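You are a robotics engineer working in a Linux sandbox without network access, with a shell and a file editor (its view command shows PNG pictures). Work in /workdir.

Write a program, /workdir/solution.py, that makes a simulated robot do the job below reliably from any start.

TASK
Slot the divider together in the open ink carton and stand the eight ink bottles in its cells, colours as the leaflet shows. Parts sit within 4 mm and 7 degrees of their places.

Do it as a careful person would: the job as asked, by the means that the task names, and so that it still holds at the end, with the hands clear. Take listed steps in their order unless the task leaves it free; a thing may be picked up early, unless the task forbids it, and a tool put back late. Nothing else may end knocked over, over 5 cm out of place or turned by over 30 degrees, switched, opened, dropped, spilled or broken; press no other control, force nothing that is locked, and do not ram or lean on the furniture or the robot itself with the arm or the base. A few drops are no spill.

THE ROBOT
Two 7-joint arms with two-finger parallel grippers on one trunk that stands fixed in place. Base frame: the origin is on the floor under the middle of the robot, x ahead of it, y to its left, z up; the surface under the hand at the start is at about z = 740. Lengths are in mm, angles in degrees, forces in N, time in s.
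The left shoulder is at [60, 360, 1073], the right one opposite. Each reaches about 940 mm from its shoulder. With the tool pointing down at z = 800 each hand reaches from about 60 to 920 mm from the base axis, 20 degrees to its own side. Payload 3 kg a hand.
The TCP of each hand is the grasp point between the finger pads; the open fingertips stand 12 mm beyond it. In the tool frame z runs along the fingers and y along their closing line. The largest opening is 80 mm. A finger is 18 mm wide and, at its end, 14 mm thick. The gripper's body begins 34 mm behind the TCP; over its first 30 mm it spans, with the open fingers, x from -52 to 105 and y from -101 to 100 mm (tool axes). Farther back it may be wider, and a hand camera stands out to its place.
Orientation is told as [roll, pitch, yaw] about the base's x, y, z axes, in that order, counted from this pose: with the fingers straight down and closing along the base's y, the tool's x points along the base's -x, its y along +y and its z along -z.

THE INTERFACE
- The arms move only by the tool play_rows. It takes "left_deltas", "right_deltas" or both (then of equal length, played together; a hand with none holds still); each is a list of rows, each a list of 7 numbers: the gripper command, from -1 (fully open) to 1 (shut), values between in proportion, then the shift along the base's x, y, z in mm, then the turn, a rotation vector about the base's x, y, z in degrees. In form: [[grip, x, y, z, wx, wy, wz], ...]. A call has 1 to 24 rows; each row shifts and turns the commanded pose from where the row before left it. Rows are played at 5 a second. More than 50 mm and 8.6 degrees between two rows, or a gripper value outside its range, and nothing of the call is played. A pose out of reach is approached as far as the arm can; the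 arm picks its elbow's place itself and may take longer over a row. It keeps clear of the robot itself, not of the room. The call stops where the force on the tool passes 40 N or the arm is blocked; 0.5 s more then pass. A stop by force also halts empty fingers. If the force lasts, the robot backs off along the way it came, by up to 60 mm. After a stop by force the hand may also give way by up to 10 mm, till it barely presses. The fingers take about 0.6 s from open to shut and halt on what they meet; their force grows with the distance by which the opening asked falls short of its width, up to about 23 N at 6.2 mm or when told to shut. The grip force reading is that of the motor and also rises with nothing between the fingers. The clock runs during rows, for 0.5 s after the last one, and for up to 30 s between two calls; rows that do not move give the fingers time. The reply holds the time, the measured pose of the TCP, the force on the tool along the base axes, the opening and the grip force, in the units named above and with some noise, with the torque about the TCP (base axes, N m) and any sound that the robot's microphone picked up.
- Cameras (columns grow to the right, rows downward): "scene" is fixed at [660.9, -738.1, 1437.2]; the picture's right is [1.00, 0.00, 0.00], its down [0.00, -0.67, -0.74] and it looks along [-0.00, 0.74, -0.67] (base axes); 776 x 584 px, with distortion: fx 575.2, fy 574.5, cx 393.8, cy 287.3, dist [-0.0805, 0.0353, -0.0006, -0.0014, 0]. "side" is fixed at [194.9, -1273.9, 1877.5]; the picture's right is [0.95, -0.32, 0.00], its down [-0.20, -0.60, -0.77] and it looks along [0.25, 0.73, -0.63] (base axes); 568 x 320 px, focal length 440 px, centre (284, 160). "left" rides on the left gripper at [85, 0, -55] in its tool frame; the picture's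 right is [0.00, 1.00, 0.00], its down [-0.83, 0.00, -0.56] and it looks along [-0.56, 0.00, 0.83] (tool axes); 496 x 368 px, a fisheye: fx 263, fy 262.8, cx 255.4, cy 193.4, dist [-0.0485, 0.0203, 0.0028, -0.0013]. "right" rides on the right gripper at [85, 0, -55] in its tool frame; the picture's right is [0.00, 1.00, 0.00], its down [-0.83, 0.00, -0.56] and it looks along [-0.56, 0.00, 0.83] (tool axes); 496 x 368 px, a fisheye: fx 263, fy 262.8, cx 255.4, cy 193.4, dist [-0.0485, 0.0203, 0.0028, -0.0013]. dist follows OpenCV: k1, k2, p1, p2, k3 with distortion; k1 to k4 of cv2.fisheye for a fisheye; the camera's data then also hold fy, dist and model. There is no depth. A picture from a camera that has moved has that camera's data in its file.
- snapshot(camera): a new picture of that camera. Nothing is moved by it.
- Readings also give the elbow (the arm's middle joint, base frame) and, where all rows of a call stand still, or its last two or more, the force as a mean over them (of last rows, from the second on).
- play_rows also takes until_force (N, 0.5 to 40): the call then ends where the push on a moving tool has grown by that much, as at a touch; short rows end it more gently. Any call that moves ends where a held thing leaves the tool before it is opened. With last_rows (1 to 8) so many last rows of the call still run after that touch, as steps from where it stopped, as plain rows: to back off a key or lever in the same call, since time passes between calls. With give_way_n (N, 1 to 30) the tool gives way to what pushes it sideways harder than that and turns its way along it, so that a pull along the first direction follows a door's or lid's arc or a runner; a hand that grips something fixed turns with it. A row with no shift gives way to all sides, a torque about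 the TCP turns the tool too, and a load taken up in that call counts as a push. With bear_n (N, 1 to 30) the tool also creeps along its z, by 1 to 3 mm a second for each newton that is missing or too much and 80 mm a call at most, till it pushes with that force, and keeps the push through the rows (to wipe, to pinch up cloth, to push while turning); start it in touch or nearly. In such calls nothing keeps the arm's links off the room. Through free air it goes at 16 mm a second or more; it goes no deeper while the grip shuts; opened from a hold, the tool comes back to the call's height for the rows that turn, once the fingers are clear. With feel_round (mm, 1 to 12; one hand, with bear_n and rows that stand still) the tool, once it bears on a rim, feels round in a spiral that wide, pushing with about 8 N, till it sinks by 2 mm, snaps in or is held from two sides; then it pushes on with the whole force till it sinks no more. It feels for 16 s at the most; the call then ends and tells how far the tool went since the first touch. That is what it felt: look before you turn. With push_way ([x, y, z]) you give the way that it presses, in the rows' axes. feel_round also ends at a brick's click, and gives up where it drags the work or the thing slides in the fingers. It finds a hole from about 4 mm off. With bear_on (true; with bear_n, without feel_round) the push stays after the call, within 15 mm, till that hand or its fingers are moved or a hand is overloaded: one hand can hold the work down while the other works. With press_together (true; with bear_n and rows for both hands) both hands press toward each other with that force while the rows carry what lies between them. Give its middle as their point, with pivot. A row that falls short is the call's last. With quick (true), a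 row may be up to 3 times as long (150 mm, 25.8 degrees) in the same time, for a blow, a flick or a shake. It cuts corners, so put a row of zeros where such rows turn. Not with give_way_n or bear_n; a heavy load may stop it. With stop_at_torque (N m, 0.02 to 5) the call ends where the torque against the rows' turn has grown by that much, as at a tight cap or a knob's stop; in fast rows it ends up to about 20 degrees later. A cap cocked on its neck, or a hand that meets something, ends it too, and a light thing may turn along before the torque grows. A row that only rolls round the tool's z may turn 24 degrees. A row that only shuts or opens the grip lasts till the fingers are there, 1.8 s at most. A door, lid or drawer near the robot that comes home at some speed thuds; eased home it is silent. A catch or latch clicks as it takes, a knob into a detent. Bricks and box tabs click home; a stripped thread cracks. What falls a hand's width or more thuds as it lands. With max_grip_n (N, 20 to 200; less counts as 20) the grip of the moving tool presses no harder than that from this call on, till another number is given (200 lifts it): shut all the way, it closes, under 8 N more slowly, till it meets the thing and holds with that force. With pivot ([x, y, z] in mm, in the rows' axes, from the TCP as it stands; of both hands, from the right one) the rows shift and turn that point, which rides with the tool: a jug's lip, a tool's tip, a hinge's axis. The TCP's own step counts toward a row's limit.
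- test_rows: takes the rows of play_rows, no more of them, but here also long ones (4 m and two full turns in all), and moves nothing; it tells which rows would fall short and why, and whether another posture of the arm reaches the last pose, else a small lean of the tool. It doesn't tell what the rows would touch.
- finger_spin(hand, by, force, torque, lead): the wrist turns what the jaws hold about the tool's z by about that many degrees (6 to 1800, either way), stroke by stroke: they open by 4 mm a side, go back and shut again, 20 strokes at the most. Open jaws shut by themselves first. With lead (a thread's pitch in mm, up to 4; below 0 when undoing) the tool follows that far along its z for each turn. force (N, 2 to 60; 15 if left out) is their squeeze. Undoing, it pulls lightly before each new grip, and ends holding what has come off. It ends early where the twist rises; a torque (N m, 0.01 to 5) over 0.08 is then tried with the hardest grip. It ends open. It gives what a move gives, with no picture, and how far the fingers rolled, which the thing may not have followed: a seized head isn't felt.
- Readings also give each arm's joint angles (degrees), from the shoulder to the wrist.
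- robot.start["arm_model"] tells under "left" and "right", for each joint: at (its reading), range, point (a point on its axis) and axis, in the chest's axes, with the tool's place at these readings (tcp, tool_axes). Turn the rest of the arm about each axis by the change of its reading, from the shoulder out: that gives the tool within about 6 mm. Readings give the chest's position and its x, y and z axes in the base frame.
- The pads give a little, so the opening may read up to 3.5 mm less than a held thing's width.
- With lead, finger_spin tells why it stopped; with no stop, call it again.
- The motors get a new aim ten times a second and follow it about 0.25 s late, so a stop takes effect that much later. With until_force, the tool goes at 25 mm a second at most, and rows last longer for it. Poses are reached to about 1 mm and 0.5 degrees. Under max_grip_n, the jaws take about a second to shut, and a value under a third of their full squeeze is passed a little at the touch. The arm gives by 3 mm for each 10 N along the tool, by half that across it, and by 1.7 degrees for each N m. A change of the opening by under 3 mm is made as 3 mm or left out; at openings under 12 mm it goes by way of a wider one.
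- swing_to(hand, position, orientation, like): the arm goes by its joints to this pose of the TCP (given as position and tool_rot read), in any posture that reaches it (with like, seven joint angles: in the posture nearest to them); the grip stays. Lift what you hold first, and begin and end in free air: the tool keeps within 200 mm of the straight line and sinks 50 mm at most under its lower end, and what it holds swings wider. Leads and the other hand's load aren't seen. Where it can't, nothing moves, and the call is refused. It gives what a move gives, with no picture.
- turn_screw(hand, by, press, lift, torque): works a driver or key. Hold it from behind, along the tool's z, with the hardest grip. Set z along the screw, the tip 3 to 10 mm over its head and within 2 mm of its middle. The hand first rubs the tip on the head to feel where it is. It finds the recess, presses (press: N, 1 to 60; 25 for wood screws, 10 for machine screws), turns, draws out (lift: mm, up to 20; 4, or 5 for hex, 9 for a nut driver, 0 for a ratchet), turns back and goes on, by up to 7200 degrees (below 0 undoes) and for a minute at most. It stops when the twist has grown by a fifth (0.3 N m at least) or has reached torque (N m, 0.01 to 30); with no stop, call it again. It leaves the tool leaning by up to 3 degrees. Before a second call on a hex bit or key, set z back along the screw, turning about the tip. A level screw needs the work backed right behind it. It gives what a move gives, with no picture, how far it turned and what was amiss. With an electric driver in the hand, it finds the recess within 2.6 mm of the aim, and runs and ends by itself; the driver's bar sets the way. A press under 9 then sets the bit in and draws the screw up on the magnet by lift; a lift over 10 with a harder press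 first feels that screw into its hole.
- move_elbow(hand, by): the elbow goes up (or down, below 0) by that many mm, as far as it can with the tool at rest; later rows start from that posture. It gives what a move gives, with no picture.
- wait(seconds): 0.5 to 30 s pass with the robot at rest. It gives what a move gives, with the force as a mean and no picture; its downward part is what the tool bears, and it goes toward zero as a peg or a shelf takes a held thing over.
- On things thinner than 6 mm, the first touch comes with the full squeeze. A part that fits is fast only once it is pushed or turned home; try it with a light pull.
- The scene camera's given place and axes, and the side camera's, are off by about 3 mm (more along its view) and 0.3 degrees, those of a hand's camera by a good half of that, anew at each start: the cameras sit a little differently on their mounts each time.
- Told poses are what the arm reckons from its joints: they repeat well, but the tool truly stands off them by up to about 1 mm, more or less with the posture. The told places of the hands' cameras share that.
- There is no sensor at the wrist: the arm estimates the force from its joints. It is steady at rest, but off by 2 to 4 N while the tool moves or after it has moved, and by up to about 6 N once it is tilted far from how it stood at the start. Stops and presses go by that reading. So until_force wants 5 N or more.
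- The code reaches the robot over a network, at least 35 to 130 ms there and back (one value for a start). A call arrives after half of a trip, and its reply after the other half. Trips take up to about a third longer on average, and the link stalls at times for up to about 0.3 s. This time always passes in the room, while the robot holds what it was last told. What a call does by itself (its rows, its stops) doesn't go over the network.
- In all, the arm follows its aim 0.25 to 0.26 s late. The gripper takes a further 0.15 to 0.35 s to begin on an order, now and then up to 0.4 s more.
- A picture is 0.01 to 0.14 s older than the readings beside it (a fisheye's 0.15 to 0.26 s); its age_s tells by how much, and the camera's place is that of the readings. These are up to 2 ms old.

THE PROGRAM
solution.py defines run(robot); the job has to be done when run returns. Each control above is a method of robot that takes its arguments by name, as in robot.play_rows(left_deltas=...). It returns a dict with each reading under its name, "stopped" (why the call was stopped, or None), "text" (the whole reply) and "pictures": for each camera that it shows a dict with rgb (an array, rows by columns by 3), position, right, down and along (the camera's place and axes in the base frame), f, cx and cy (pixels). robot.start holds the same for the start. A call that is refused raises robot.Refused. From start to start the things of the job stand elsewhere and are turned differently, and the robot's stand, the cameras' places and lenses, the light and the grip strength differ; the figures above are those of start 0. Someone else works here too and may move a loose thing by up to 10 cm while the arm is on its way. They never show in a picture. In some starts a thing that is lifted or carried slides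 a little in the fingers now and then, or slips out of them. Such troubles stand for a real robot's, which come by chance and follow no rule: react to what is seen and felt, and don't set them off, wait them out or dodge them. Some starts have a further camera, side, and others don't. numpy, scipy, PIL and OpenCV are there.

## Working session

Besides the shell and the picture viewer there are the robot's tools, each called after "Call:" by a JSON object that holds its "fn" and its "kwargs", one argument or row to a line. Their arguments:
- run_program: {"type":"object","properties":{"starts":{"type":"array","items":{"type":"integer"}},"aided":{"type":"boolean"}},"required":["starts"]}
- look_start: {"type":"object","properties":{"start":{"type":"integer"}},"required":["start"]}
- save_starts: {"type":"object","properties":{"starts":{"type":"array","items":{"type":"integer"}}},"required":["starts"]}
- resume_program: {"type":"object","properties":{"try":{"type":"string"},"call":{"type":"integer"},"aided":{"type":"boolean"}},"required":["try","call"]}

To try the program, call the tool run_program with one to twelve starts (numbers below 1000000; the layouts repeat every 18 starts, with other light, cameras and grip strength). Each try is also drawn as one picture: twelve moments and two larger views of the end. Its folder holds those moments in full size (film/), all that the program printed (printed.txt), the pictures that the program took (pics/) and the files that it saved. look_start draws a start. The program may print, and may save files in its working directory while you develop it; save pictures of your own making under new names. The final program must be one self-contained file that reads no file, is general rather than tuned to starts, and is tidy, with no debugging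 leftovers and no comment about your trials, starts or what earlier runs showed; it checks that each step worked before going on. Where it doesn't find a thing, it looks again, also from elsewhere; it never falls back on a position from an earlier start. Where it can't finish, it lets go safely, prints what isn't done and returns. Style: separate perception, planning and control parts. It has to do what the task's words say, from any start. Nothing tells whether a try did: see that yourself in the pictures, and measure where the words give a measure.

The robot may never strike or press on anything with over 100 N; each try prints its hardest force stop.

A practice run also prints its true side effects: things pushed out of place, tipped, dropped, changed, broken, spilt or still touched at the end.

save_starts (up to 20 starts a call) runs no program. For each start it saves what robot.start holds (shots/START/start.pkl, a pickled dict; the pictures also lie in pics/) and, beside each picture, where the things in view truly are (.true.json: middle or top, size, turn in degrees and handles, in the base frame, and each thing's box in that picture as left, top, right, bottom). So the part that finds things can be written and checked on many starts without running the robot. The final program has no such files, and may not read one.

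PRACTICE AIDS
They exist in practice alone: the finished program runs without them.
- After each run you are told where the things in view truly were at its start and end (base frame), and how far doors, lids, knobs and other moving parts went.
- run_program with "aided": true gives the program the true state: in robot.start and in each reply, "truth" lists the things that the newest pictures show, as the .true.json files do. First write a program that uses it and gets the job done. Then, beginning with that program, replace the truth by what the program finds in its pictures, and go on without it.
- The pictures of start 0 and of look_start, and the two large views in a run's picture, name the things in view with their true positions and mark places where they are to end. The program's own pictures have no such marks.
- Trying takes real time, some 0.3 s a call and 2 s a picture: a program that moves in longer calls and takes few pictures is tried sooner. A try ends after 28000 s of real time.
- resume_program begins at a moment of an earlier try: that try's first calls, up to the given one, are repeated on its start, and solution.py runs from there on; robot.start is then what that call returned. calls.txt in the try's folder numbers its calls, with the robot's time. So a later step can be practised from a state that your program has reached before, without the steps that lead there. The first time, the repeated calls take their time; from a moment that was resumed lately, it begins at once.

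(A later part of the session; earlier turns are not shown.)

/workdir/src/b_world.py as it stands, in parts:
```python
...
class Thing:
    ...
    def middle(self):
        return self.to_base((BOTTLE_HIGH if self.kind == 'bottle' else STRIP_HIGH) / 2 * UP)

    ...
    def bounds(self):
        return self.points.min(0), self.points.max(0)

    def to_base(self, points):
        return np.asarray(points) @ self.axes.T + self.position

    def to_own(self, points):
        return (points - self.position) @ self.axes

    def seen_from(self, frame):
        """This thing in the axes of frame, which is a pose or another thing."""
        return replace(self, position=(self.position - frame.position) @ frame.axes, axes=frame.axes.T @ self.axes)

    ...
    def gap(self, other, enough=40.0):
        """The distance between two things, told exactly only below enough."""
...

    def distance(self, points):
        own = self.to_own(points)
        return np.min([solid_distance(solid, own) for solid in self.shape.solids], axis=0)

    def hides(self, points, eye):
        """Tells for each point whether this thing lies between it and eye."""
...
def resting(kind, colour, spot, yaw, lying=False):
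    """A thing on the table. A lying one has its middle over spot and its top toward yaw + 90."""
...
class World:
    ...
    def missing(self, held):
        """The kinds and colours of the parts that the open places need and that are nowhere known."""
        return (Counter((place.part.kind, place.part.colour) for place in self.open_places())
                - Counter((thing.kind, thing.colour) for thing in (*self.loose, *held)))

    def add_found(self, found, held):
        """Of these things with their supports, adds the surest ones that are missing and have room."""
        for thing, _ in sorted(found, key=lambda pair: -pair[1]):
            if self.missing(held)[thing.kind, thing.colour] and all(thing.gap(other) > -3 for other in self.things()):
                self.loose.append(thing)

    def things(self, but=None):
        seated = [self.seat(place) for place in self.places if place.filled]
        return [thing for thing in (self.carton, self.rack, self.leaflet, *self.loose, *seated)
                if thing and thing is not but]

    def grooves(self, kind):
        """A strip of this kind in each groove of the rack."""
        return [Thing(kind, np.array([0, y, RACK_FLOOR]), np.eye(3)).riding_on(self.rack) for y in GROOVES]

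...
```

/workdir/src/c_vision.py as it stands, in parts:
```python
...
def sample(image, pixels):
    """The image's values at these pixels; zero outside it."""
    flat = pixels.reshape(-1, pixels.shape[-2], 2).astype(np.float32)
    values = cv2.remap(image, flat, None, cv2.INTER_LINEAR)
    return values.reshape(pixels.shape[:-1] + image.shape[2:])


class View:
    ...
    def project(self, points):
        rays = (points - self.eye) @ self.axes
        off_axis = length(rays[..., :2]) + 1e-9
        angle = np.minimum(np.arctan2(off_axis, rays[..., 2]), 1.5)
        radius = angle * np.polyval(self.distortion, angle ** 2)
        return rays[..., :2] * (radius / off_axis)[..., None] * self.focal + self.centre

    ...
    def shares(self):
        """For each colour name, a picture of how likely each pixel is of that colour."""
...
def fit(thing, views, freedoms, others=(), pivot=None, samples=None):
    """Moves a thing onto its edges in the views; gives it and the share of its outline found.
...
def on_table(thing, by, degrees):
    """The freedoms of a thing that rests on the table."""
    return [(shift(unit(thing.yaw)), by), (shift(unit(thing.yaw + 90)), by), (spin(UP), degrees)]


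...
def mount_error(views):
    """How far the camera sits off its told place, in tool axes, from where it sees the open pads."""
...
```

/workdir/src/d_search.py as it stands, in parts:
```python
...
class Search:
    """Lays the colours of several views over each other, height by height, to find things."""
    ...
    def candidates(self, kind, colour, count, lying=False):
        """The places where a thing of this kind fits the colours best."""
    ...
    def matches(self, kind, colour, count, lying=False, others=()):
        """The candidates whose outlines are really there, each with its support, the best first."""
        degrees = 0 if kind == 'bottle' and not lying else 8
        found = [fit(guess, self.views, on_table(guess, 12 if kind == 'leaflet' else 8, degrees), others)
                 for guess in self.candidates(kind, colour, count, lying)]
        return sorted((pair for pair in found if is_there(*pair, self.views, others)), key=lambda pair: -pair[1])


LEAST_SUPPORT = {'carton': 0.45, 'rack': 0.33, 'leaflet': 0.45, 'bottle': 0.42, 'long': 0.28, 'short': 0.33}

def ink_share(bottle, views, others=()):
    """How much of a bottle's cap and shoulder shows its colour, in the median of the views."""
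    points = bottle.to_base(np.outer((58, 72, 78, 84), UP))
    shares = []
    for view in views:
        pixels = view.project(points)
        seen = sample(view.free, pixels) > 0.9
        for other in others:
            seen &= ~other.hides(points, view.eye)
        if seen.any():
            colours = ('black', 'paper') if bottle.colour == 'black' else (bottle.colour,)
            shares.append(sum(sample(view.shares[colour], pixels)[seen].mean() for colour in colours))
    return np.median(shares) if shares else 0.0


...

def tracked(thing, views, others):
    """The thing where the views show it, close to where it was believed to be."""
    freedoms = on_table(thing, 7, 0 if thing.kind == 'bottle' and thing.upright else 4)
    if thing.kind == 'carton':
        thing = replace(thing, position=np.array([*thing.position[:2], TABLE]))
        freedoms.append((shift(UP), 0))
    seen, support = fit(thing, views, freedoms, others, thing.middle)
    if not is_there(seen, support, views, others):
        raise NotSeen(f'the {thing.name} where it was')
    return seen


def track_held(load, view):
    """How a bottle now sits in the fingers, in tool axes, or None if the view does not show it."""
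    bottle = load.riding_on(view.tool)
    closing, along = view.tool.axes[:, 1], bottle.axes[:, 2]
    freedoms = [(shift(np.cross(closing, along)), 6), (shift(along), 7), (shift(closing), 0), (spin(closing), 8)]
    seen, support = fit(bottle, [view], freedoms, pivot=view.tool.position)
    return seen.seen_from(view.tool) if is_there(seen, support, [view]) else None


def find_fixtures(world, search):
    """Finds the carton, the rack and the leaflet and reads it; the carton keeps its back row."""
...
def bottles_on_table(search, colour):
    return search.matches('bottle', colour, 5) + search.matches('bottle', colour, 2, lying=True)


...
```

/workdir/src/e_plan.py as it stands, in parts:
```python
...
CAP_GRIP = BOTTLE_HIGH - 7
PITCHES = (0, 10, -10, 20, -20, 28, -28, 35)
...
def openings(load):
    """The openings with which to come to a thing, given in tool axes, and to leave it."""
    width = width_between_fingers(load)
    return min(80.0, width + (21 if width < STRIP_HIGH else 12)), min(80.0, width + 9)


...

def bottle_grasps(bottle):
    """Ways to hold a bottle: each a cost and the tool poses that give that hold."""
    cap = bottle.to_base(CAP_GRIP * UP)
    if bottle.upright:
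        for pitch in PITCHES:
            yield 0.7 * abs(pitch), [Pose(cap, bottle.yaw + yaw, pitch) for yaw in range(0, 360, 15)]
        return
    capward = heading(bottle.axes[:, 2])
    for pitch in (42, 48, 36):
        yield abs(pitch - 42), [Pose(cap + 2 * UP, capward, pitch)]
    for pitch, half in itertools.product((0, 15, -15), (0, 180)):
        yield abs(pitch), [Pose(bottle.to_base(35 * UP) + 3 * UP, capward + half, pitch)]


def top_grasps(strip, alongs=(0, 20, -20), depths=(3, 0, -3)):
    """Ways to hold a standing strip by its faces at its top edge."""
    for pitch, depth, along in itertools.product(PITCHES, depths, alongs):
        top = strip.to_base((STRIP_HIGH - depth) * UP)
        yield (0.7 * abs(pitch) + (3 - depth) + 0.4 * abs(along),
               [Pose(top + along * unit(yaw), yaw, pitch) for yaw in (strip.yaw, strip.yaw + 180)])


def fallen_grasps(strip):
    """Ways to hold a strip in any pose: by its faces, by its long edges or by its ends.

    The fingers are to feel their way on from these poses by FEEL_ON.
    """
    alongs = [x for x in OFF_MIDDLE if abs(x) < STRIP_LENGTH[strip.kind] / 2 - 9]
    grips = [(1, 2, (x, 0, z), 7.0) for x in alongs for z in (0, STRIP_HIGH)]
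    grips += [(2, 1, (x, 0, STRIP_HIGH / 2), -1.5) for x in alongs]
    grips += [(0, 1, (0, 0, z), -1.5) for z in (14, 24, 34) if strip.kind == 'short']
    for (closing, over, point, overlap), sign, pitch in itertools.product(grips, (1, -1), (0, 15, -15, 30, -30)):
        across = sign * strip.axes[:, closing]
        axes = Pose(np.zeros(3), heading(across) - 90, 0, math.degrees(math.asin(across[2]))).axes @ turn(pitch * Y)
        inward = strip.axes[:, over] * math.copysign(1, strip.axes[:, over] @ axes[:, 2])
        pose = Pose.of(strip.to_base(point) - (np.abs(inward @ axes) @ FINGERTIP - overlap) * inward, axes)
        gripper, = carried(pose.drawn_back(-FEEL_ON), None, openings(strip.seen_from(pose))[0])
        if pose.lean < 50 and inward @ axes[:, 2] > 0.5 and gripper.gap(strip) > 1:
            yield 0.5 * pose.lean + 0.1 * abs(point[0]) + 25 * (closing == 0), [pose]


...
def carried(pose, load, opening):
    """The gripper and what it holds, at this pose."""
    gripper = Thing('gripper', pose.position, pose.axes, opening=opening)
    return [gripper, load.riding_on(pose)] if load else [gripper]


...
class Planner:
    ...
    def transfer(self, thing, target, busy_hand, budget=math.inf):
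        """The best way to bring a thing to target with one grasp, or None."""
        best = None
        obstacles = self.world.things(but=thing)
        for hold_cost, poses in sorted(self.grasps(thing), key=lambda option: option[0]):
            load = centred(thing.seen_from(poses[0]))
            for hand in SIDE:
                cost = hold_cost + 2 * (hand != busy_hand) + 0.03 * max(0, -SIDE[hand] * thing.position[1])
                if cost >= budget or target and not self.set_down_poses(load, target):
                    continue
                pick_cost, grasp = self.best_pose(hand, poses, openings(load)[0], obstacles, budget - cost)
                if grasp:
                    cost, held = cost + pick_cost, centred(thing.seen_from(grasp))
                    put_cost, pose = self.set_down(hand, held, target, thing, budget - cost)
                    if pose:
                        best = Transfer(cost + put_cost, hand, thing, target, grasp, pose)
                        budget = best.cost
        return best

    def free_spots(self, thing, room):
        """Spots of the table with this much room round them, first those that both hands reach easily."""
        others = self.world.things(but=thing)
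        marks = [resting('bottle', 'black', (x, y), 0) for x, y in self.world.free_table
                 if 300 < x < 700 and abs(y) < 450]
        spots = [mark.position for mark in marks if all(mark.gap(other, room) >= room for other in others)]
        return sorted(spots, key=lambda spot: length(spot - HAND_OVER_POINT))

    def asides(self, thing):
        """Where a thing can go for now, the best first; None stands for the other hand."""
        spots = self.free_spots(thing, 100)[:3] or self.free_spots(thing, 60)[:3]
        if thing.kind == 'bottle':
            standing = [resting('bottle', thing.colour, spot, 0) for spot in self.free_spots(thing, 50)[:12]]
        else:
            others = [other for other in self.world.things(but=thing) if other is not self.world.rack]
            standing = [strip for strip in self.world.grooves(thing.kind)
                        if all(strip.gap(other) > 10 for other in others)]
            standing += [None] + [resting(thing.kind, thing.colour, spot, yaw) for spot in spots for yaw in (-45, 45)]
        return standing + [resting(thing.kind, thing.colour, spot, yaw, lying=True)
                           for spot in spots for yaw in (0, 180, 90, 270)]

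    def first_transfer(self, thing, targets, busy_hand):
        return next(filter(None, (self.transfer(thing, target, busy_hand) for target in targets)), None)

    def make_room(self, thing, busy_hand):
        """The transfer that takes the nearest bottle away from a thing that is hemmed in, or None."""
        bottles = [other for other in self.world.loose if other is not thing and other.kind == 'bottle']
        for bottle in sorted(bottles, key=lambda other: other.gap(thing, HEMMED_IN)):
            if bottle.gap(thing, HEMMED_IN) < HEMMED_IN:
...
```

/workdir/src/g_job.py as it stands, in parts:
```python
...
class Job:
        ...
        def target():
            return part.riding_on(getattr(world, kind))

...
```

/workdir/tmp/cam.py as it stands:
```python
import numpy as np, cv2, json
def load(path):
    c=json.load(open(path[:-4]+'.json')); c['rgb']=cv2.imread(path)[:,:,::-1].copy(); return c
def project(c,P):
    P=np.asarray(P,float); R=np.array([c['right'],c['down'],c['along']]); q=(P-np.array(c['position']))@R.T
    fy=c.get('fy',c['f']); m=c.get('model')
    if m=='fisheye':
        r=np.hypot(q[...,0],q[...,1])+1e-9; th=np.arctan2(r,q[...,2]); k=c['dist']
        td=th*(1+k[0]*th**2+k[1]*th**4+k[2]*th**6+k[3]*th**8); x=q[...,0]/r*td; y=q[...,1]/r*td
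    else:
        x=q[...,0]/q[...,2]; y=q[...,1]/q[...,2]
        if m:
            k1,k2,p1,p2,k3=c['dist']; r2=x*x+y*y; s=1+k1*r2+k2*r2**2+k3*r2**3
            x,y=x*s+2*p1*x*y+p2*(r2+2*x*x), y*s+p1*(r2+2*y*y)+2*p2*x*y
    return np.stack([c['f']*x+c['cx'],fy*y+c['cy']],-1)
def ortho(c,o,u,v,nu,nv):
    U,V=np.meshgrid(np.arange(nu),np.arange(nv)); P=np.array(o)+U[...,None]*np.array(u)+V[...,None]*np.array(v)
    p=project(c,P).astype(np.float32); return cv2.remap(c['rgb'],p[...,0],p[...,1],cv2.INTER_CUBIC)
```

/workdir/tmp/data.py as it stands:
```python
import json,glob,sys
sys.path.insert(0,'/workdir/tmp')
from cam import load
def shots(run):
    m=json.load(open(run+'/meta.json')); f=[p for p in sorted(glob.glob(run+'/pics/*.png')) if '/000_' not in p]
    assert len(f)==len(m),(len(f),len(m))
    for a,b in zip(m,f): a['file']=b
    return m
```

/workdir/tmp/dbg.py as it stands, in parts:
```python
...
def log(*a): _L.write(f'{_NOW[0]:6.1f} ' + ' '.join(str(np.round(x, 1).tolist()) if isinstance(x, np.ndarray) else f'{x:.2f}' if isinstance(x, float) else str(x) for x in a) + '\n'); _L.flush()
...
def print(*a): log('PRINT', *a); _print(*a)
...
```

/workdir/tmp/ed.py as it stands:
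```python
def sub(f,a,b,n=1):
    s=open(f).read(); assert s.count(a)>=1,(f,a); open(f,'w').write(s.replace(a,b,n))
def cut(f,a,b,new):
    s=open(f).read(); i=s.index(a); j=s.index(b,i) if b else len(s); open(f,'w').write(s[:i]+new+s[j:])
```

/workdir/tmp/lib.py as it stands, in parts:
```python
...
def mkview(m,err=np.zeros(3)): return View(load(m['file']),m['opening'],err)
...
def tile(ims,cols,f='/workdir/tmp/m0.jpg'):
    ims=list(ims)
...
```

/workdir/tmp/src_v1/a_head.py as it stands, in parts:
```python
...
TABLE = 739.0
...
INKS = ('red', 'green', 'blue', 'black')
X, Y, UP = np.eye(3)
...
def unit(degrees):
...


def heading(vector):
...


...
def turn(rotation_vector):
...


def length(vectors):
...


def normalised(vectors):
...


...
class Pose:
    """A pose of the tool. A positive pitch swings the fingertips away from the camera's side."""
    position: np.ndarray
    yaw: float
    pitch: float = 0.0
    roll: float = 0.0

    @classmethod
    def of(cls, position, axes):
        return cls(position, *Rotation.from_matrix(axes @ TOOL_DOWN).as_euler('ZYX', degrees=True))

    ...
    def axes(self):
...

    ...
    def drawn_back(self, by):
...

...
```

```bash
cd /workdir; cat > tmp/lb.sh <<'E'
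#!/bin/sh
# lb.sh rundir : bottle recovery digest
grep -E "TRUTH .|FALLEN|FAIL|PRINT|aside|REFUSED|untwist|cannot follow|TAKE|missing \[\(|lower False" runs/$1/log.txt | grep -v "slipped out" | sed -E 's/(carto|rack|leafl) [-0-9,]+ y[-0-9]+; //g; s/(red b|green|blue |black) [-0-9,]+ y[-0-9]+(; |$)//g; s/; looking round again//; s/ bottle//; s/ r-?0//g' | awk '/TAKE/{ if ($0 !~ /p-?(3[6-9]|4[0-9])/ && !f) next } /FALLEN/{f=1} /aside/{f=0} {print}' | cut -c1-${2:-150}
E
chmod +x tmp/lb.sh; for s in 7 10; do echo == $s; tmp/lb.sh 023_start$s | head -60; done
```

```text
== 7
 118.8   TRUTH red s [840, -396, 757] y-155 t90
 174.3   track red 0.65 FAIL [681, -281, 739] y-0 p0 err [-1.6, -1.1, -1.0] tilt 0
 174.3 PRINT cannot see the red where it was
 181.3   TRUTH red s [840, -396, 757] y-155 t90
 237.4   track red 0.68 FAIL [681, -281, 739] y-0 p0 err [-1.7, -1.1, -1.0] tilt 0
 237.4 PRINT cannot see the red where it was
 243.9   TRUTH red s [840, -396, 757] y-155 t90
 299.1   track red 0.70 FAIL [681, -281, 739] y-0 p0 err [-1.6, -1.3, -1.0] tilt 0
 299.1 PRINT cannot see the red where it was
 306.1   TRUTH red s [840, -396, 757] y-155 t90
 360.6   track red 0.69 FAIL [681, -281, 739] y-0 p0 err [-1.7, -1.2, -1.0] tilt 0
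 360.6 PRINT cannot see the red where it was
 365.2 PRINT not done: red, blue bottle, black bottle, blue bottle, black bottle, green bottle, red bottle
== 10
 335.1   TRUTH blue  [518, -29, 757] y-27 t90
 352.4 SURVEY missing [] blue  516,-31 y-26 FALLEN z756 t90 err [-2.3, -2.0, -1.0] tilt 90; 
 352.4 TAKE blue right cost 10 [512, -38, 759] y64 p0 -> [416, -32, 759] y90 p0
 372.2   aside [416, -67, 756] y0 p0 False
 376.0   held blue 0.76 FAIL
 389.9   TRUTH blue  [416, -24, 757] y0 t90
 407.4 SURVEY missing [] blue  414,-26 y0 FALLEN z756 t90 err [-1.8, -2.5, -1.0] tilt 90; 
 407.4 TAKE blue right cost 5 [414, -34, 759] y90 p0 -> [352, 32, 759] y90 p0
 424.4   aside [352, -3, 756] y0 p0 False
 428.1   held blue 0.74 FAIL
 441.1   TRUTH blue  [352, 41, 757] y0 t90
 458.5 SURVEY missing [] blue  350,38 y0 FALLEN z756 t90 err [-2.0, -2.9, -1.0] tilt 90; 
 458.5 TAKE blue right cost 8 [350, 74, 758] y90 p42 -> [447, 7, 818] y45 p-48
 483.4   aside [448, 8, 739] y0 p0 True
 495.2   TRUTH blue  [428, 51, 757] y-33 t90
 512.4 SURVEY missing [] blue  426,49 y-32 FALLEN z756 t90 err [-2.0, -2.3, -1.0] tilt 90; 
 512.4 TAKE blue left cost 4 [422, 42, 759] y-122 p0 -> [416, -64, 759] y-90 p0
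 527.4   aside [416, -99, 756] y0 p0 False
 545.0   TRUTH blue  [417, -54, 757] y0 t90
 562.5 SURVEY missing [] blue  414,-56 y0 FALLEN z756 t90 err [-2.6, -2.2, -1.0] tilt 90; 
 562.5 TAKE blue right cost 3 [414, -64, 759] y90 p0 -> [384, 32, 759] y90 p0
 576.6   aside [384, -3, 756] y0 p0 False
 580.4   held blue 0.70 FAIL
 593.2   TRUTH blue  [384, 40, 757] y0 t90
 610.6 SURVEY missing [] blue  382,38 y-0 FALLEN z756 t90 err [-1.8, -2.3, -1.0] tilt 90; 
 610.6 TAKE blue left cost 3 [382, 30, 759] y-90 p0 -> [416, -64, 759] y-90 p0
 629.0   aside [416, -99, 756] y0 p0 False
 645.7   TRUTH blue  [418, -54, 757] y0 t90
 663.0 SURVEY missing [] blue  416,-56 y0 FALLEN z756 t90 err [-2.0, -2.4, -1.0] tilt 90; 
 663.0 TAKE blue right cost 3 [416, -64, 759] y90 p0 -> [384, 32, 759] y90 p0
 680.4   aside [384, -3, 756] y0 p0 False
 684.1   held blue 0.71 FAIL
 697.0   TRUTH blue  [385, 39, 757] y0 t90
 714.2 SURVEY missing [] blue  383,36 y0 FALLEN z756 t90 err [-2.0, -2.6, -1.0] tilt 90; 
 714.2 TAKE blue left cost 3 [383, 28, 759] y-90 p0 -> [416, -64, 759] y-90 p0
 729.9   aside [416, -99, 756] y0 p0 False
 747.1   TRUTH blue  [418, -53, 757] y0 t90
 764.3 SURVEY missing [] blue  416,-55 y-0 FALLEN z756 t90 err [-2.0, -2.0, -1.0] tilt 90; 
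 764.3 TAKE blue right cost 3 [416, -63, 759] y90 p0 -> [384, 32, 759] y90 p0
 781.6   aside [384, -3, 756] y0 p0 False
 785.2   held blue 0.71 FAIL
 798.7   TRUTH blue  [385, 40, 757] y0 t90
 816.1 SURVEY missing [] blue  383,37 y0 FALLEN z756 t90 err [-2.4, -2.6, -1.0] tilt 90; 
 816.1 TAKE blue left cost 3 [383, 29, 759] y-90 p0 -> [416, -64, 759] y-90 p0
 831.5   aside [416, -99, 756] y0 p0 False
 849.3   TRUTH blue  [418, -54, 757] y0 t90
 866.7 SURVEY missing [] blue  416,-56 y0 FALLEN z756 t90 err [-2.1, -1.6, -1.0] tilt 90; 
 866.7 TAKE blue right cost 3 [416, -64, 759] y90 p0 -> [384, 32, 759] y90 p0
 879.9   aside [384, -3, 756] y0 p0 False
 883.5   held blue 0.72 FAIL
 897.5   TRUTH blue  [385, 40, 757] y0 t90
 916.4 SURVEY missing [] blue  382,38 y-0 FALLEN z756 t90 err [-2.6, -2.1, -1.0] tilt 90; 
 916.4 TAKE blue left cost 3 [382, 30, 759] y-90 p0 -> [416, -64, 759] y-90 p0
 930.6   aside [416, -99, 756] y0 p0 False
 948.0   TRUTH blue  [418, -53, 757] y0 t90
 965.1 SURVEY missing [] blue  415,-55 y-0 FALLEN z756 t90 err [-2.6, -2.1, -1.0] tilt 90; 
 965.1 TAKE blue right cost 3 [415, -63, 759] y90 p0 -> [384, 32, 759] y90 p0
 980.0   aside [384, -3, 756] y0 p0 False
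 983.8   held blue 0.72 FAIL
 997.5   TRUTH blue  [384, 40, 757] y0 t90
```

```bash
cd /workdir; for s in 0 3 14 17; do echo == $s; tmp/lb.sh 023_start$s 130 | head -24; done; grep -E "^ *(45[89]|4[6-9][0-9])\." runs/023_start10/log.txt | cut -c1-140 | head -14; grep -E "^ *1[0-7][0-9]\." runs/023_start7/log.txt | grep -v " pic" | cut -c1-330
```

```text
== 0
  44.2   TRUTH green [650, -271, 757] y-1 t90
  61.4 SURVEY missing [] green 650,-272 y179 FALLEN z756 t90 err [0.4, -1.2, -1.0] tilt 90; 
  61.4 TAKE green right cost 11 [650, -264, 759] y-91 p0 -> [480, 0, 759] y90 p0
  79.8   aside [480, -35, 756] y0 p0 False
  88.5   held green 0.67 FAIL
 101.7   TRUTH green [482, 7, 757] y180 t90
 119.1 SURVEY missing [] green 483,7 y-0 FALLEN z756 t90 err [1.0, 0.4, -1.0] tilt 90; 
 119.1 TAKE green right cost 9 [483, 43, 758] y90 p42 -> [415, 39, 818] y45 p-48
 139.2   aside [416, 40, 739] y0 p0 True
 335.2   TRUTH blue  [597, -152, 757] y-109 t90
 352.5 SURVEY missing [] blue  596,-152 y-109 FALLEN z756 t90 err [-0.5, -0.1, -1.0] tilt 90; 
 352.5 TAKE blue right cost 5 [589, -149, 759] y-19 p0 -> [480, 0, 759] y90 p0
 369.6   aside [480, -35, 756] y0 p0 False
 375.7   held blue 0.70 FAIL
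 388.6   TRUTH blue  [481, 7, 757] y0 t90
 405.9 SURVEY missing [] blue  481,7 y1 FALLEN z756 t90 err [0.2, -0.1, -1.0] tilt 90; 
 405.9 TAKE blue right cost 9 [481, 43, 758] y91 p42 -> [415, -57, 818] y45 p-48
 426.4   aside [416, -56, 739] y0 p0 True
 624.4 PRINT cannot see the black in its place
 990.9 PRINT done
== 3
 565.4   TRUTH red s [678, -147, 757] y-39 t90
 583.1 SURVEY missing [] red b 677,-148 y141 FALLEN z756 t90 err [-0.8, -0.6, -1.0] tilt 90
 583.1 TAKE red right cost 8 [682, -141, 759] y51 p0 -> [384, 80, 759] y90 p0
 606.1   aside [384, 115, 756] y180 p0 False
 624.7   TRUTH red s [384, 70, 757] y0 t90
 642.5 SURVEY missing [] red b 384,70 y180 FALLEN z756 t90 err [0.2, 0.4, -1.0] tilt 90
 642.5 TAKE red left cost 3 [384, 78, 759] y-90 p0 -> [352, -48, 759] y-90 p0
 656.1   aside [352, -13, 756] y180 p0 False
 660.1   held red 0.77 FAIL
 674.1   TRUTH red s [352, -56, 757] y0 t90
 720.9 SURVEY missing [] red b 351,-55 y180 FALLEN z756 t90 err [-1.1, 1.1, -1.0] tilt 90
 720.9 TAKE red left cost 7 [351, -91, 758] y-90 p42 -> [478, 73, 818] y-30 p-48
 734.2   aside [480, 72, 739] y0 p0 True
 852.0 SURVEY missing [('bottle', 'red')] green 540,-11 y-161 FALLEN z786 t0 err [0.1, 0.2, -1.2] tilt 0
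 852.0 TAKE green left cost 23 [540, -11, 822] y-26 p0 -> [480, 72, 818] y-30 p0
 869.4   aside [480, 72, 739] y0 p0 True
1002.3 PRINT harness time cap
== 14
 182.0   TRUTH blue  [651, -253, 757] y101 t90
 199.0 SURVEY missing [] blue  650,-253 y-79 FALLEN z756 t90 err [-0.7, -0.1, -1.0] tilt 90; 
 199.0 TAKE blue right cost 4 [642, -255, 759] y11 p0 -> [416, -64, 759] y90 p0
 218.2   aside [416, -99, 756] y0 p0 False
 223.4   held blue 0.73 FAIL
 236.2   TRUTH blue  [416, -57, 757] y-180 t90
 254.6 SURVEY missing [] blue  416,-56 y0 FALLEN z756 t90 err [-0.2, 1.0, -1.0] tilt 90; 
 254.6 TAKE blue right cost 5 [416, -64, 759] y90 p0 -> [352, 0, 759] y90 p0
 270.7   aside [352, -35, 756] y0 p0 False
 274.3   held blue 0.76 FAIL
 287.1   TRUTH blue  [352, 7, 757] y-180 t90
 304.1 SURVEY missing [] blue  352,8 y1 FALLEN z756 t90 err [-0.2, 0.9, -1.0] tilt 90; 
 304.1 TAKE blue right cost 9 [351, 44, 758] y91 p42 -> [447, -25, 818] y45 p-48
 326.3   aside [448, -24, 739] y0 p0 True
 799.1 PRINT done
== 17
 710.6 PRINT done
 458.5   pic 72 look_round
 458.5 SURVEY missing [] carto 541,100 y-65; rack 530,340 y93; leafl 741,131 y-94; blue  350,38 y0 FALLEN z756 t90 err [-2.0, -2.9, -1.0] ti
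 458.5 TAKE blue bottle right cost 8 [350, 74, 758] y90 p42 r0 -> [447, 7, 818] y45 p-48 r0
 471.3   pic 73 take
 471.3   track blue bottle 0.68 [1.9, 0.5, 0.0] -0.20 err [0.1, -2.4, -1.0] tilt 90
 483.4   grasped 23.50
 483.4   aside [448, 8, 739] y0 p0 r0 True
 489.0   STOP stopped in row 16 (right hand): the held thing left the tool; the commanded pose is now the measured one since grasp 5.60 [71.
 489.0 PRINT the blue bottle slipped out of the right hand; looking round again
 495.2   pic 74 look_round
 495.2   TRUTH blue  [428, 51, 757] y-33 t90
 497.1   pic 75 look_round
 107.4   grasped 24.00
 107.4   inject 7
 113.6   STOP INJECTED: the held thing left the tool since grasp 6.20 [-88.2, 76.9, 102.1]
 113.6 PRINT the red bottle slipped out of the right hand; looking round again
 118.8   TRUTH red s [840, -396, 757] y-155 t90
 143.2   track carton 0.76 [0.3, -0.5, -0.6] -0.04 err [-1.1, -0.8, -4.6] tilt 0
 146.9   track carton 0.85 [0.1, -0.5, -0.1] 0.10 err [-1.0, -1.3, -4.7] tilt 0
 169.6 SURVEY missing [] carto 436,-47 y-92; rack 637,263 y86; leafl 789,74 y-85; red b 681,-281 y-0; blue  664,-124 y-0; blue  668,-203 y-0; black 607,43 y-0; black 350,-269 y-0; green 647,136 y-0; red b 681,-281 y-0
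 169.6 TAKE red bottle right cost 4 [681, -281, 818] y-0 p0 r0 -> [457, -28, 821] y73 p0 r0
 174.3   track red bottle 0.65 FAIL [681, -281, 739] y-0 p0 r0 err [-1.6, -1.1, -1.0] tilt 0
 174.3 PRINT cannot see the red bottle where it was; looking round again
```

```bash
cd /workdir; grep -H "left the tool" runs/*/log.txt | grep -v INJECTED | sed -E 's/runs.([0-9]+)_start([0-9]+).log.txt: */\1 \2 /; s/STOP stopped in //; s/\((left|right) hand\).*since grasp/since/' | cut -c1-110
```

```text
008 9 row 4 (right hand): the held thing left the tool; the commanded pose is now the measured one [ 385.8 -14
009 10 row 5 (right hand): the held thing left the tool; the commanded pose is now the measured one [503.7   7
009 10 row 4 (right hand): the held thing left the tool; the commanded pose is now the measured one [ 824.1 -2
009 12 row 7 (right hand): the held thing left the tool; the commanded pose is now the measured one [ 820.4 -3
009 12 row 4 (left hand): the held thing left the tool; the commanded pose is now the measured one [548.5 -89.
009 13 row 7 (left hand): the held thing left the tool; the commanded pose is now the measured one [598.5 137.
009 13 row 4 (right hand): the held thing left the tool; the commanded pose is now the measured one [ 594.6 -3
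009 17 row 5 (right hand): the held thing left the tool; the commanded pose is now the measured one [ 663.5 -2
009 17 row 4 (right hand): the held thing left the tool; the commanded pose is now the measured one [ 759.2 -2
011 13 111.2   row 8 (left hand): the held thing left the tool; the commanded pose is now the measured one
011 13 681.5   row 12 (left hand): the held thing left the tool; the commanded pose is now the measured one
012 10 356.0   row 5 since 1.50 [-0.5, 0.3, 68.7]
012 10 398.9   row 5 since 1.60 [0.5, 0.7, 77.3]
012 13 178.6   row 5 since 1.60 [-1.4, 0.9, 83.5]
012 15 298.8   row 4 since 1.40 [-0.9, -0.5, 64.8]
012 17 171.9   row 10 since 4.80 [99.3, 321.8, 102.4]
012 6 320.6   row 6 since 3.60 [29.6, 144.5, 102.6]
017 41 276.3   row 14 since 21.70 [-95.0, -533.2, 60.8]
023 10 489.0   row 16 since 5.60 [71.3, -49.4, 148.8]
023 17 80.2   row 4 since 1.50 [1.2, -0.7, 61.1]
```

```bash
cd /workdir/tmp; cat > ev23.py <<'E'
from lib import *
m=shots('/workdir/runs/023_start7')
idx=[i for i,x in enumerate(m) if x['tag']=='look_round']
err={h:mount_error([mkview(x) for x in m[:6] if x['cam']==h]) for h in ('left','right')}
V=[mkview(m[i],err[m[i]['cam']]) for i in idx[12:24]]
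for vs in (V[:6],V):
    s=Search(vs)
    for g in s.candidates('bottle','red',6,lying=True):
        t,sup=fit(g,vs,on_table(g,8,8)); print(g.middle,g.yaw,'->',t.middle,round(sup,2),round(float(ink_share(t,vs)),2))
    print()
t=resting('bottle','red',(840,-396),-155,lying=True)
ims=[]
for v in V:
    u=v.project(t.middle[None])[0]
    if 30<u[0]<466 and 30<u[1]<338: ims.append(cv2.resize(v.rgb[int(u[1])-30:int(u[1])+30,int(u[0])-30:int(u[0])+30,::-1].astype(np.uint8),None,fx=3,fy=3))
tile(ims,6)
E
python3 ev23.py
```

```text
[1000.  516.  756.] 12.0 -> [1005.99  502.67  756.  ] 0.28 1.0
[1004.  544.  756.] 156.0 -> [1002.01  544.68  756.  ] 0.34 1.0
[904. 500. 756.] 180.0 -> [899.99 495.04 756.  ] 0.35 0.99
[896. 576. 756.] 12.0 -> [908.11 590.54 756.  ] 0.37 0.5
[1012.  628.  756.] 156.0 -> [999.14 626.65 756.  ] 0.41 0.79
[ 840. -400.  756.] -156.00000000000003 -> [ 838.42 -396.56  756.  ] 0.68 1.0

[1004.  544.  756.] 156.0 -> [1002.91  545.68  756.  ] 0.3 1.0
[988. 512. 756.] -24.0 -> [984.54 515.7  756.  ] 0.31 1.0
[904. 500. 756.] 180.0 -> [901.86 495.03 756.  ] 0.36 1.0
[896. 572. 756.] 12.0 -> [899.87 577.44 756.  ] 0.38 1.0
[932. 468. 756.] 96.00000000000001 -> [940.13 469.18 756.  ] 0.33 1.0
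[996. 588. 756.] -12.000000000000032 -> [974.06 584.4  756.  ] 0.35 0.84
```

```bash
cd /workdir/tmp; cat > ev24.py <<'E'
from lib import *
m=shots('/workdir/runs/023_start7')
idx=[i for i,x in enumerate(m) if x['tag']=='look_round']
ims=[cv2.imread(m[i]['file']) for i in idx[12:18]]
tile(ims,3)
E
python3 ev24.py
```

```text
(no output)
```

View /workdir/tmp/m0.jpg

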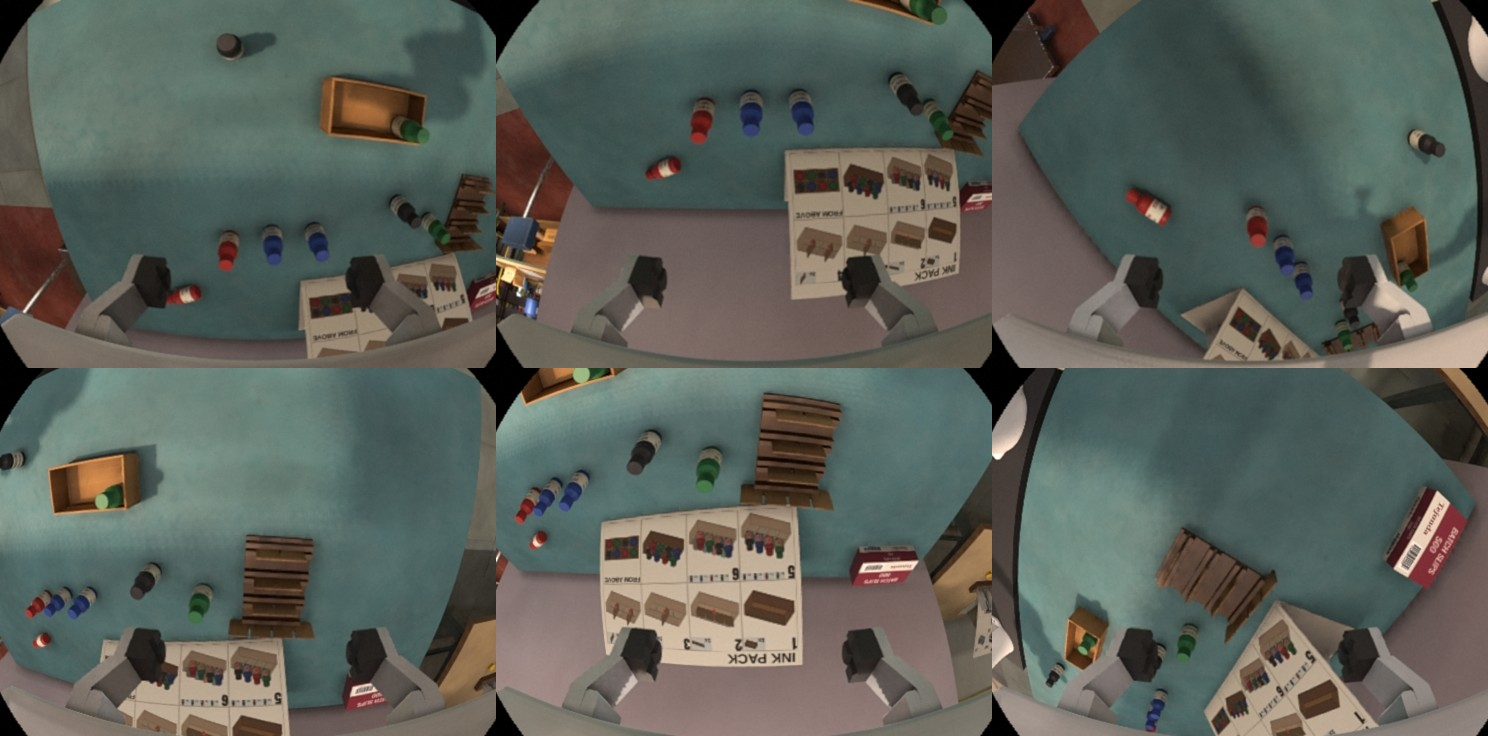

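```bash
cd /workdir/tmp; cat > ev25.py <<'E'
from lib import *
import pickle
R=[]
def label_share(b,views):
    pts=b.to_base(np.outer((18,25,32),UP)); out=[]
    for v in views:
        toward=b.to_own(v.eye)*(1,1,0); P=pts+b.axes@normalised(toward)*16
        px=v.project(P); seen=sample(v.free,px)>.9
        if seen.any(): out.append(sample(v.shares['paper'],px)[seen].mean())
    return np.median(out) if out else 0
for st in sys.argv[1:]:
    m=shots(f'/workdir/runs/023_start{st}')
    err={h:mount_error([mkview(x) for x in m[:6] if x['cam']==h]) for h in ('left','right')}
    starts=[i for i in range(len(m)-5) if all(m[j]['tag']=='look_round' for j in range(i,i+6)) and (i==0 or m[i-1]['tag'] not in('look_round','look_closely'))]
    for i in starts[:8:2]:
        V=[mkview(m[j],err[m[j]['cam']]) for j in range(i,i+6)]; s=Search(V)
        T={(t['name'],tuple(t['centre'])):t for j in range(i,i+6) for t in m[j]['truth'] if 'bottle' in t['name']}.values()
        for col in INKS:
            for lying in (False,True):
                for rank,g in enumerate(s.candidates('bottle',col,10,lying)):
                    t,sup=fit(g,V,on_table(g,8,8 if lying else 0))
                    ok=any(col in x['name'] and length(t.middle-x['centre'])<6 and (x['tilt']>45)==lying for x in T)
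                    near=min(length(t.middle-x['centre']) for x in T)
                    R.append((st,col,lying,rank,ok,sup,float(ink_share(t,V)),float(label_share(t,V)),near,t.middle))
pickle.dump(R,open(f'ev25_{sys.argv[1]}.pkl','wb'))
E
(python3 ev25.py 0 3 7 & python3 ev25.py 10 14 17; wait); python3 - <<'E'
import pickle,numpy as np
R=pickle.load(open('ev25_0.pkl','rb'))+pickle.load(open('ev25_10.pkl','rb'))
for ly in (False,True):
    t=[r for r in R if r[2]==ly and r[4] and r[9][2]<790]; print('lying',ly,'true',len(t),'sup',np.round(np.percentile([r[5] for r in t],[0,3,10,50]),2),'ink',np.round(np.percentile([r[6] for r in t],[0,3,10]),2),'label',np.round(np.percentile([r[7] for r in t],[0,3,10,50]),2),'rank',max(r[3] for r in t))
    f=sorted([r for r in R if r[2]==ly and not r[4] and r[6]>.55],key=lambda r:-r[5])
    for r in f[:9]: print('  false',r[0],r[1],r[3],'sup %.2f ink %.2f label %.2f near %.0f'%r[5:9],np.round(r[9]))
E
```

```text
lying False true 167 sup [0.34 0.37 0.5  0.64] ink [0.91 0.98 0.99] label [0.   0.   0.09 0.92] rank 2
  false 3 blue 1 sup 0.51 ink 1.00 label 0.33 near 8 [551. -57. 782.]
  false 3 red 1 sup 0.50 ink 1.00 label 0.23 near 6 [587. -42. 782.]
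  false 3 black 0 sup 0.48 ink 0.99 label 0.08 near 7 [512. -71. 782.]
  false 14 red 0 sup 0.48 ink 1.00 label 0.01 near 6 [631. -23. 782.]
  false 3 red 1 sup 0.47 ink 1.00 label 0.22 near 7 [589. -43. 782.]
  false 3 green 1 sup 0.43 ink 1.00 label 0.03 near 6 [625. -28. 782.]
  false 10 blue 1 sup 0.42 ink 1.00 label 0.12 near 6 [569.  90. 782.]
  false 0 red 1 sup 0.36 ink 1.00 label 0.03 near 8 [751.  -2. 782.]
  false 10 green 1 sup 0.34 ink 1.00 label 0.00 near 6 [534. 167. 782.]
lying True true 6 sup [0.55 0.55 0.56 0.62] ink [1. 1. 1.] label [0.97 0.97 0.97 0.99] rank 6
  false 3 red 7 sup 0.45 ink 0.87 label 0.00 near 699 [1002.  590.  756.]
  false 7 red 4 sup 0.45 ink 0.94 label 0.03 near 575 [1001.  590.  756.]
  false 17 red 0 sup 0.44 ink 0.99 label 0.00 near 679 [1002.  527.  756.]
  false 17 red 1 sup 0.44 ink 1.00 label 0.00 near 679 [1002.  528.  756.]
  false 7 red 6 sup 0.44 ink 0.93 label 0.02 near 576 [1002.  590.  756.]
  false 17 red 0 sup 0.43 ink 1.00 label 0.00 near 597 [1002.  527.  756.]
  false 3 red 9 sup 0.43 ink 0.78 label 0.01 near 690 [997. 624. 756.]
  false 17 red 0 sup 0.43 ink 1.00 label 0.00 near 597 [1003.  527.  756.]
  false 10 red 5 sup 0.42 ink 0.81 label 0.00 near 530 [1000.  640.  756.]
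```

```bash
cd /workdir; PYTHONPATH=tmp python3 - <<'E'
from ed import *
f='src/d_search.py'
cut(f,"def ink_share(","def tracked(",'''def colour_share(points, colours, views, others):
    """How much of these points shows one of the colours, in the median of the views that see any."""
    shares = []
    for view in views:
        pixels = view.project(points)
        seen = sample(view.free, pixels) > 0.9
        for other in others:
            seen &= ~other.hides(points, view.eye)
        if seen.any():
            shares.append(sum(sample(view.shares[colour], pixels)[seen].mean() for colour in colours))
    return np.median(shares) if shares else 0.0


def shows_its_colours(bottle, views, others):
    """Tells whether a bottle's cap has its ink's colour and, unless it stands, its label is white."""
    ink = ('black', 'paper') if bottle.colour == 'black' else (bottle.colour,)
    cap, label = (bottle.to_base(np.outer(heights, UP)) for heights in ((58, 72, 78, 84), (20, 25, 30)))
    return (colour_share(cap, ink, views, others) > 0.55
            and (bottle.upright or colour_share(label, ('paper',), views, others) > 0.3))


def is_there(thing, support, views, others=()):
    return support > LEAST_SUPPORT[thing.kind] and (thing.kind != 'bottle' or shows_its_colours(thing, views, others))


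''')
sub(f,"if is_there(seen, support, [view]) else None","if support > LEAST_SUPPORT['bottle'] else None")
sub(f,"search.matches('bottle', colour, 5) + search.matches('bottle', colour, 2, lying=True)","search.matches('bottle', colour, 6) + search.matches('bottle', colour, 10, lying=True)")
f='src/b_world.py'
sub(f,"""            if self.missing(held)[thing.kind, thing.colour] and all(thing.gap(other) > -3 for other in self.things()):
""","""            if self.missing(held)[thing.kind, thing.colour] and not any(map(thing.overlaps, self.things())):
""")
sub(f,"""    def distance(self, points):""","""    def overlaps(self, other):
        return self.gap(other) < -3 or length(self.middle - other.middle) < 3

    def distance(self, points):""")
sub(f,"A positive pitch swings the fingertips away from the camera's side.","With a positive pitch its camera is higher and looks more steeply down.")
f='src/e_plan.py'
cut(f,"def bottle_grasps(","def top_grasps(",'''def bottle_grasps(bottle):
    """Ways to hold a bottle: each a cost and the tool poses that give that hold."""
    if bottle.axes[2, 2] > 0.995:
        for pitch in PITCHES:
            yield 0.7 * abs(pitch), [Pose(bottle.to_base(CAP_GRIP * UP), bottle.yaw + yaw, pitch)
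                                     for yaw in range(0, 360, 15)]
        return
    level = unit(heading(bottle.axes[:, 2]) + 90)
    for along, sign, roll, pitch in itertools.product((CAP_GRIP, 35, 20, 50), (1, -1), (0, 20, -20),
                                                      (0, 15, -15, 30, -30, 42, 48)):
        across = turn(roll * bottle.axes[:, 2]) @ (sign * level)
        pose = Pose.of(bottle.to_base(along * UP), closing_along(across, pitch))
        lowest = carried(pose, None, openings(bottle.seen_from(pose))[0])[0].bounds[0][2]
        back = max(2.0, (TABLE + 5 - lowest) / -pose.axes[2, 2])
        if back < 9:
            yield 0.3 * abs(pitch) + 0.5 * abs(roll) + 0.1 * abs(along - 35), [pose.drawn_back(back)]


''')
sub(f,"""def bottle_grasps(""",'''def closing_along(direction, pitch):
    """Tool axes with this closing line, turned about it by pitch from pointing down as far as may be."""
    roll = math.degrees(math.asin(direction[2]))
    return Pose(np.zeros(3), heading(direction) - 90, 0, roll).axes @ turn(pitch * Y)


def bottle_grasps(''')
sub(f,"""        across = sign * strip.axes[:, closing]
        axes = Pose(np.zeros(3), heading(across) - 90, 0, math.degrees(math.asin(across[2]))).axes @ turn(pitch * Y)
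""","""        axes = closing_along(sign * strip.axes[:, closing], pitch)
""")
cut(f,"    def asides(","    def first_transfer(",'''    def asides(self, thing):
        """Where a thing can go for now, the best first; None stands for the other hand.

        It is laid down only where it can be taken with a better hold.
        """
        spots = (self.free_spots(thing, 100) or self.free_spots(thing, 60))[:16:2]
        if thing.kind == 'bottle':
            standing = [resting('bottle', thing.colour, spot, 0) for spot in self.free_spots(thing, 50)[:12:2]]
        else:
            others = [other for other in self.world.things(but=thing) if other is not self.world.rack]
            standing = [strip for strip in self.world.grooves(thing.kind)
                        if all(strip.gap(other) > 10 for other in others)] + [None]
            standing += [resting(thing.kind, thing.colour, spot, yaw) for spot in spots[:3] for yaw in (-45, 45)]
        yield from standing
        for spot, yaw in itertools.product(spots, (0, 180, 90, 45, 135)):
            lying = resting(thing.kind, thing.colour, spot, yaw, lying=True)
            if self.first_transfer(lying, standing[:4], None):
                yield lying

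''')
sub(f,"""        best = None
        obstacles = self.world.things(but=thing)
""","""        best = None
        obstacles = self.world.things(but=thing)
""")
E
cat > tmp/ev26.py <<'E'
from lib import *
import time
m=shots('/workdir/runs/023_start10')
V=[mkview(x) for x in m[:6]]; w=World(); s=Search(V); find_fixtures(w,s)
for c in INKS: w.add_found(bottles_on_table(s,c),[])
base=list(w.loose); print(len(base))
rng=np.random.default_rng(0); P=Planner(w); res=Counter()
fp=lambda p:f'{np.round(p.position).astype(int).tolist()} y{p.yaw:.0f} p{p.pitch:.0f} r{p.roll:.0f}'
for i in range(14):
    w.loose=base[1:]
    while True:
        t=resting('bottle',base[0].colour,(rng.uniform(330,900),rng.uniform(-540,150)),rng.uniform(0,360),lying=True)
        if all(t.gap(o)>0 for o in w.things()): break
    w.loose=w.loose+[t]; t0=time.time()
    tr=P.first_transfer(t,P.asides(t),'right')
    print(np.round(t.middle),round(heading(t.axes[:,2])),'gap %.0f'%min(t.gap(o) for o in w.things(t)),'%.1fs'%(time.time()-t0),tr and (tr.hand,fp(tr.grasp),'stand' if tr.target.upright else 'lay',fp(tr.set_down)))
E
cd tmp; python3 ev26.py
```

```text
8
[ 693. -354.  756.] 105 gap 40 0.1s ('right', '[684, -319, 758] y105 p42 r0', 'stand', '[446, 7, 818] y30 p-48 r-0')
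[339.  21. 756.] 59 gap 40 0.1s ('right', '[358, 52, 758] y59 p42 r0', 'stand', '[446, 7, 818] y30 p-48 r0')
[676. -37. 756.] -74 gap 20 0.6s None
[ 819. -517.  756.] -7 gap 40 0.3s ('right', '[811, -516, 759] y-7 p-15 r0', 'lay', '[384, 0, 759] y90 p-15 r0')
[430.  56. 756.] -75 gap 40 0.5s None
[ 501. -248.  756.] 100 gap 14 0.3s ('right', '[502, -256, 759] y100 p-15 r0', 'lay', '[384, 0, 759] y90 p-15 r0')
[401. -77. 756.] -37 gap 34 0.3s ('right', '[394, -72, 759] y-37 p0 r0', 'lay', '[384, 0, 759] y90 p0 r0')
[ 681. -275.  756.] 89 gap 40 0.3s ('right', '[681, -283, 759] y89 p0 r0', 'lay', '[384, 0, 759] y90 p0 r0')
[ 722. -272.  756.] 139 gap 40 0.4s ('right', '[728, -277, 759] y139 p15 r0', 'lay', '[384, 0, 759] y90 p15 r0')
[ 741. -178.  756.] -158 gap 11 0.5s None
[ 534. -146.  756.] -154 gap 26 0.7s None
[ 669. -307.  756.] -129 gap 40 0.3s ('right', '[674, -301, 759] y51 p0 r0', 'lay', '[384, 16, 759] y90 p0 r0')
[ 837. -383.  756.] -46 gap 40 0.4s None
[378.  35. 756.] 13 gap 40 0.1s ('right', '[413, 43, 758] y13 p36 r0', 'stand', '[446, 7, 818] y30 p-54 r-0')Traceback (most recent call last):
  File "<stdin>", line 39, in <module>
  File "/workdir/tmp/ed.py", line 2, in sub
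    s=open(f).read(); assert s.count(a)>=1,(f,a); open(f,'w').write(s.replace(a,b,n))
                             ^^^^^^^^^^^^^
AssertionError: ('src/b_world.py', "A positive pitch swings the fingertips away from the camera's side.")
```

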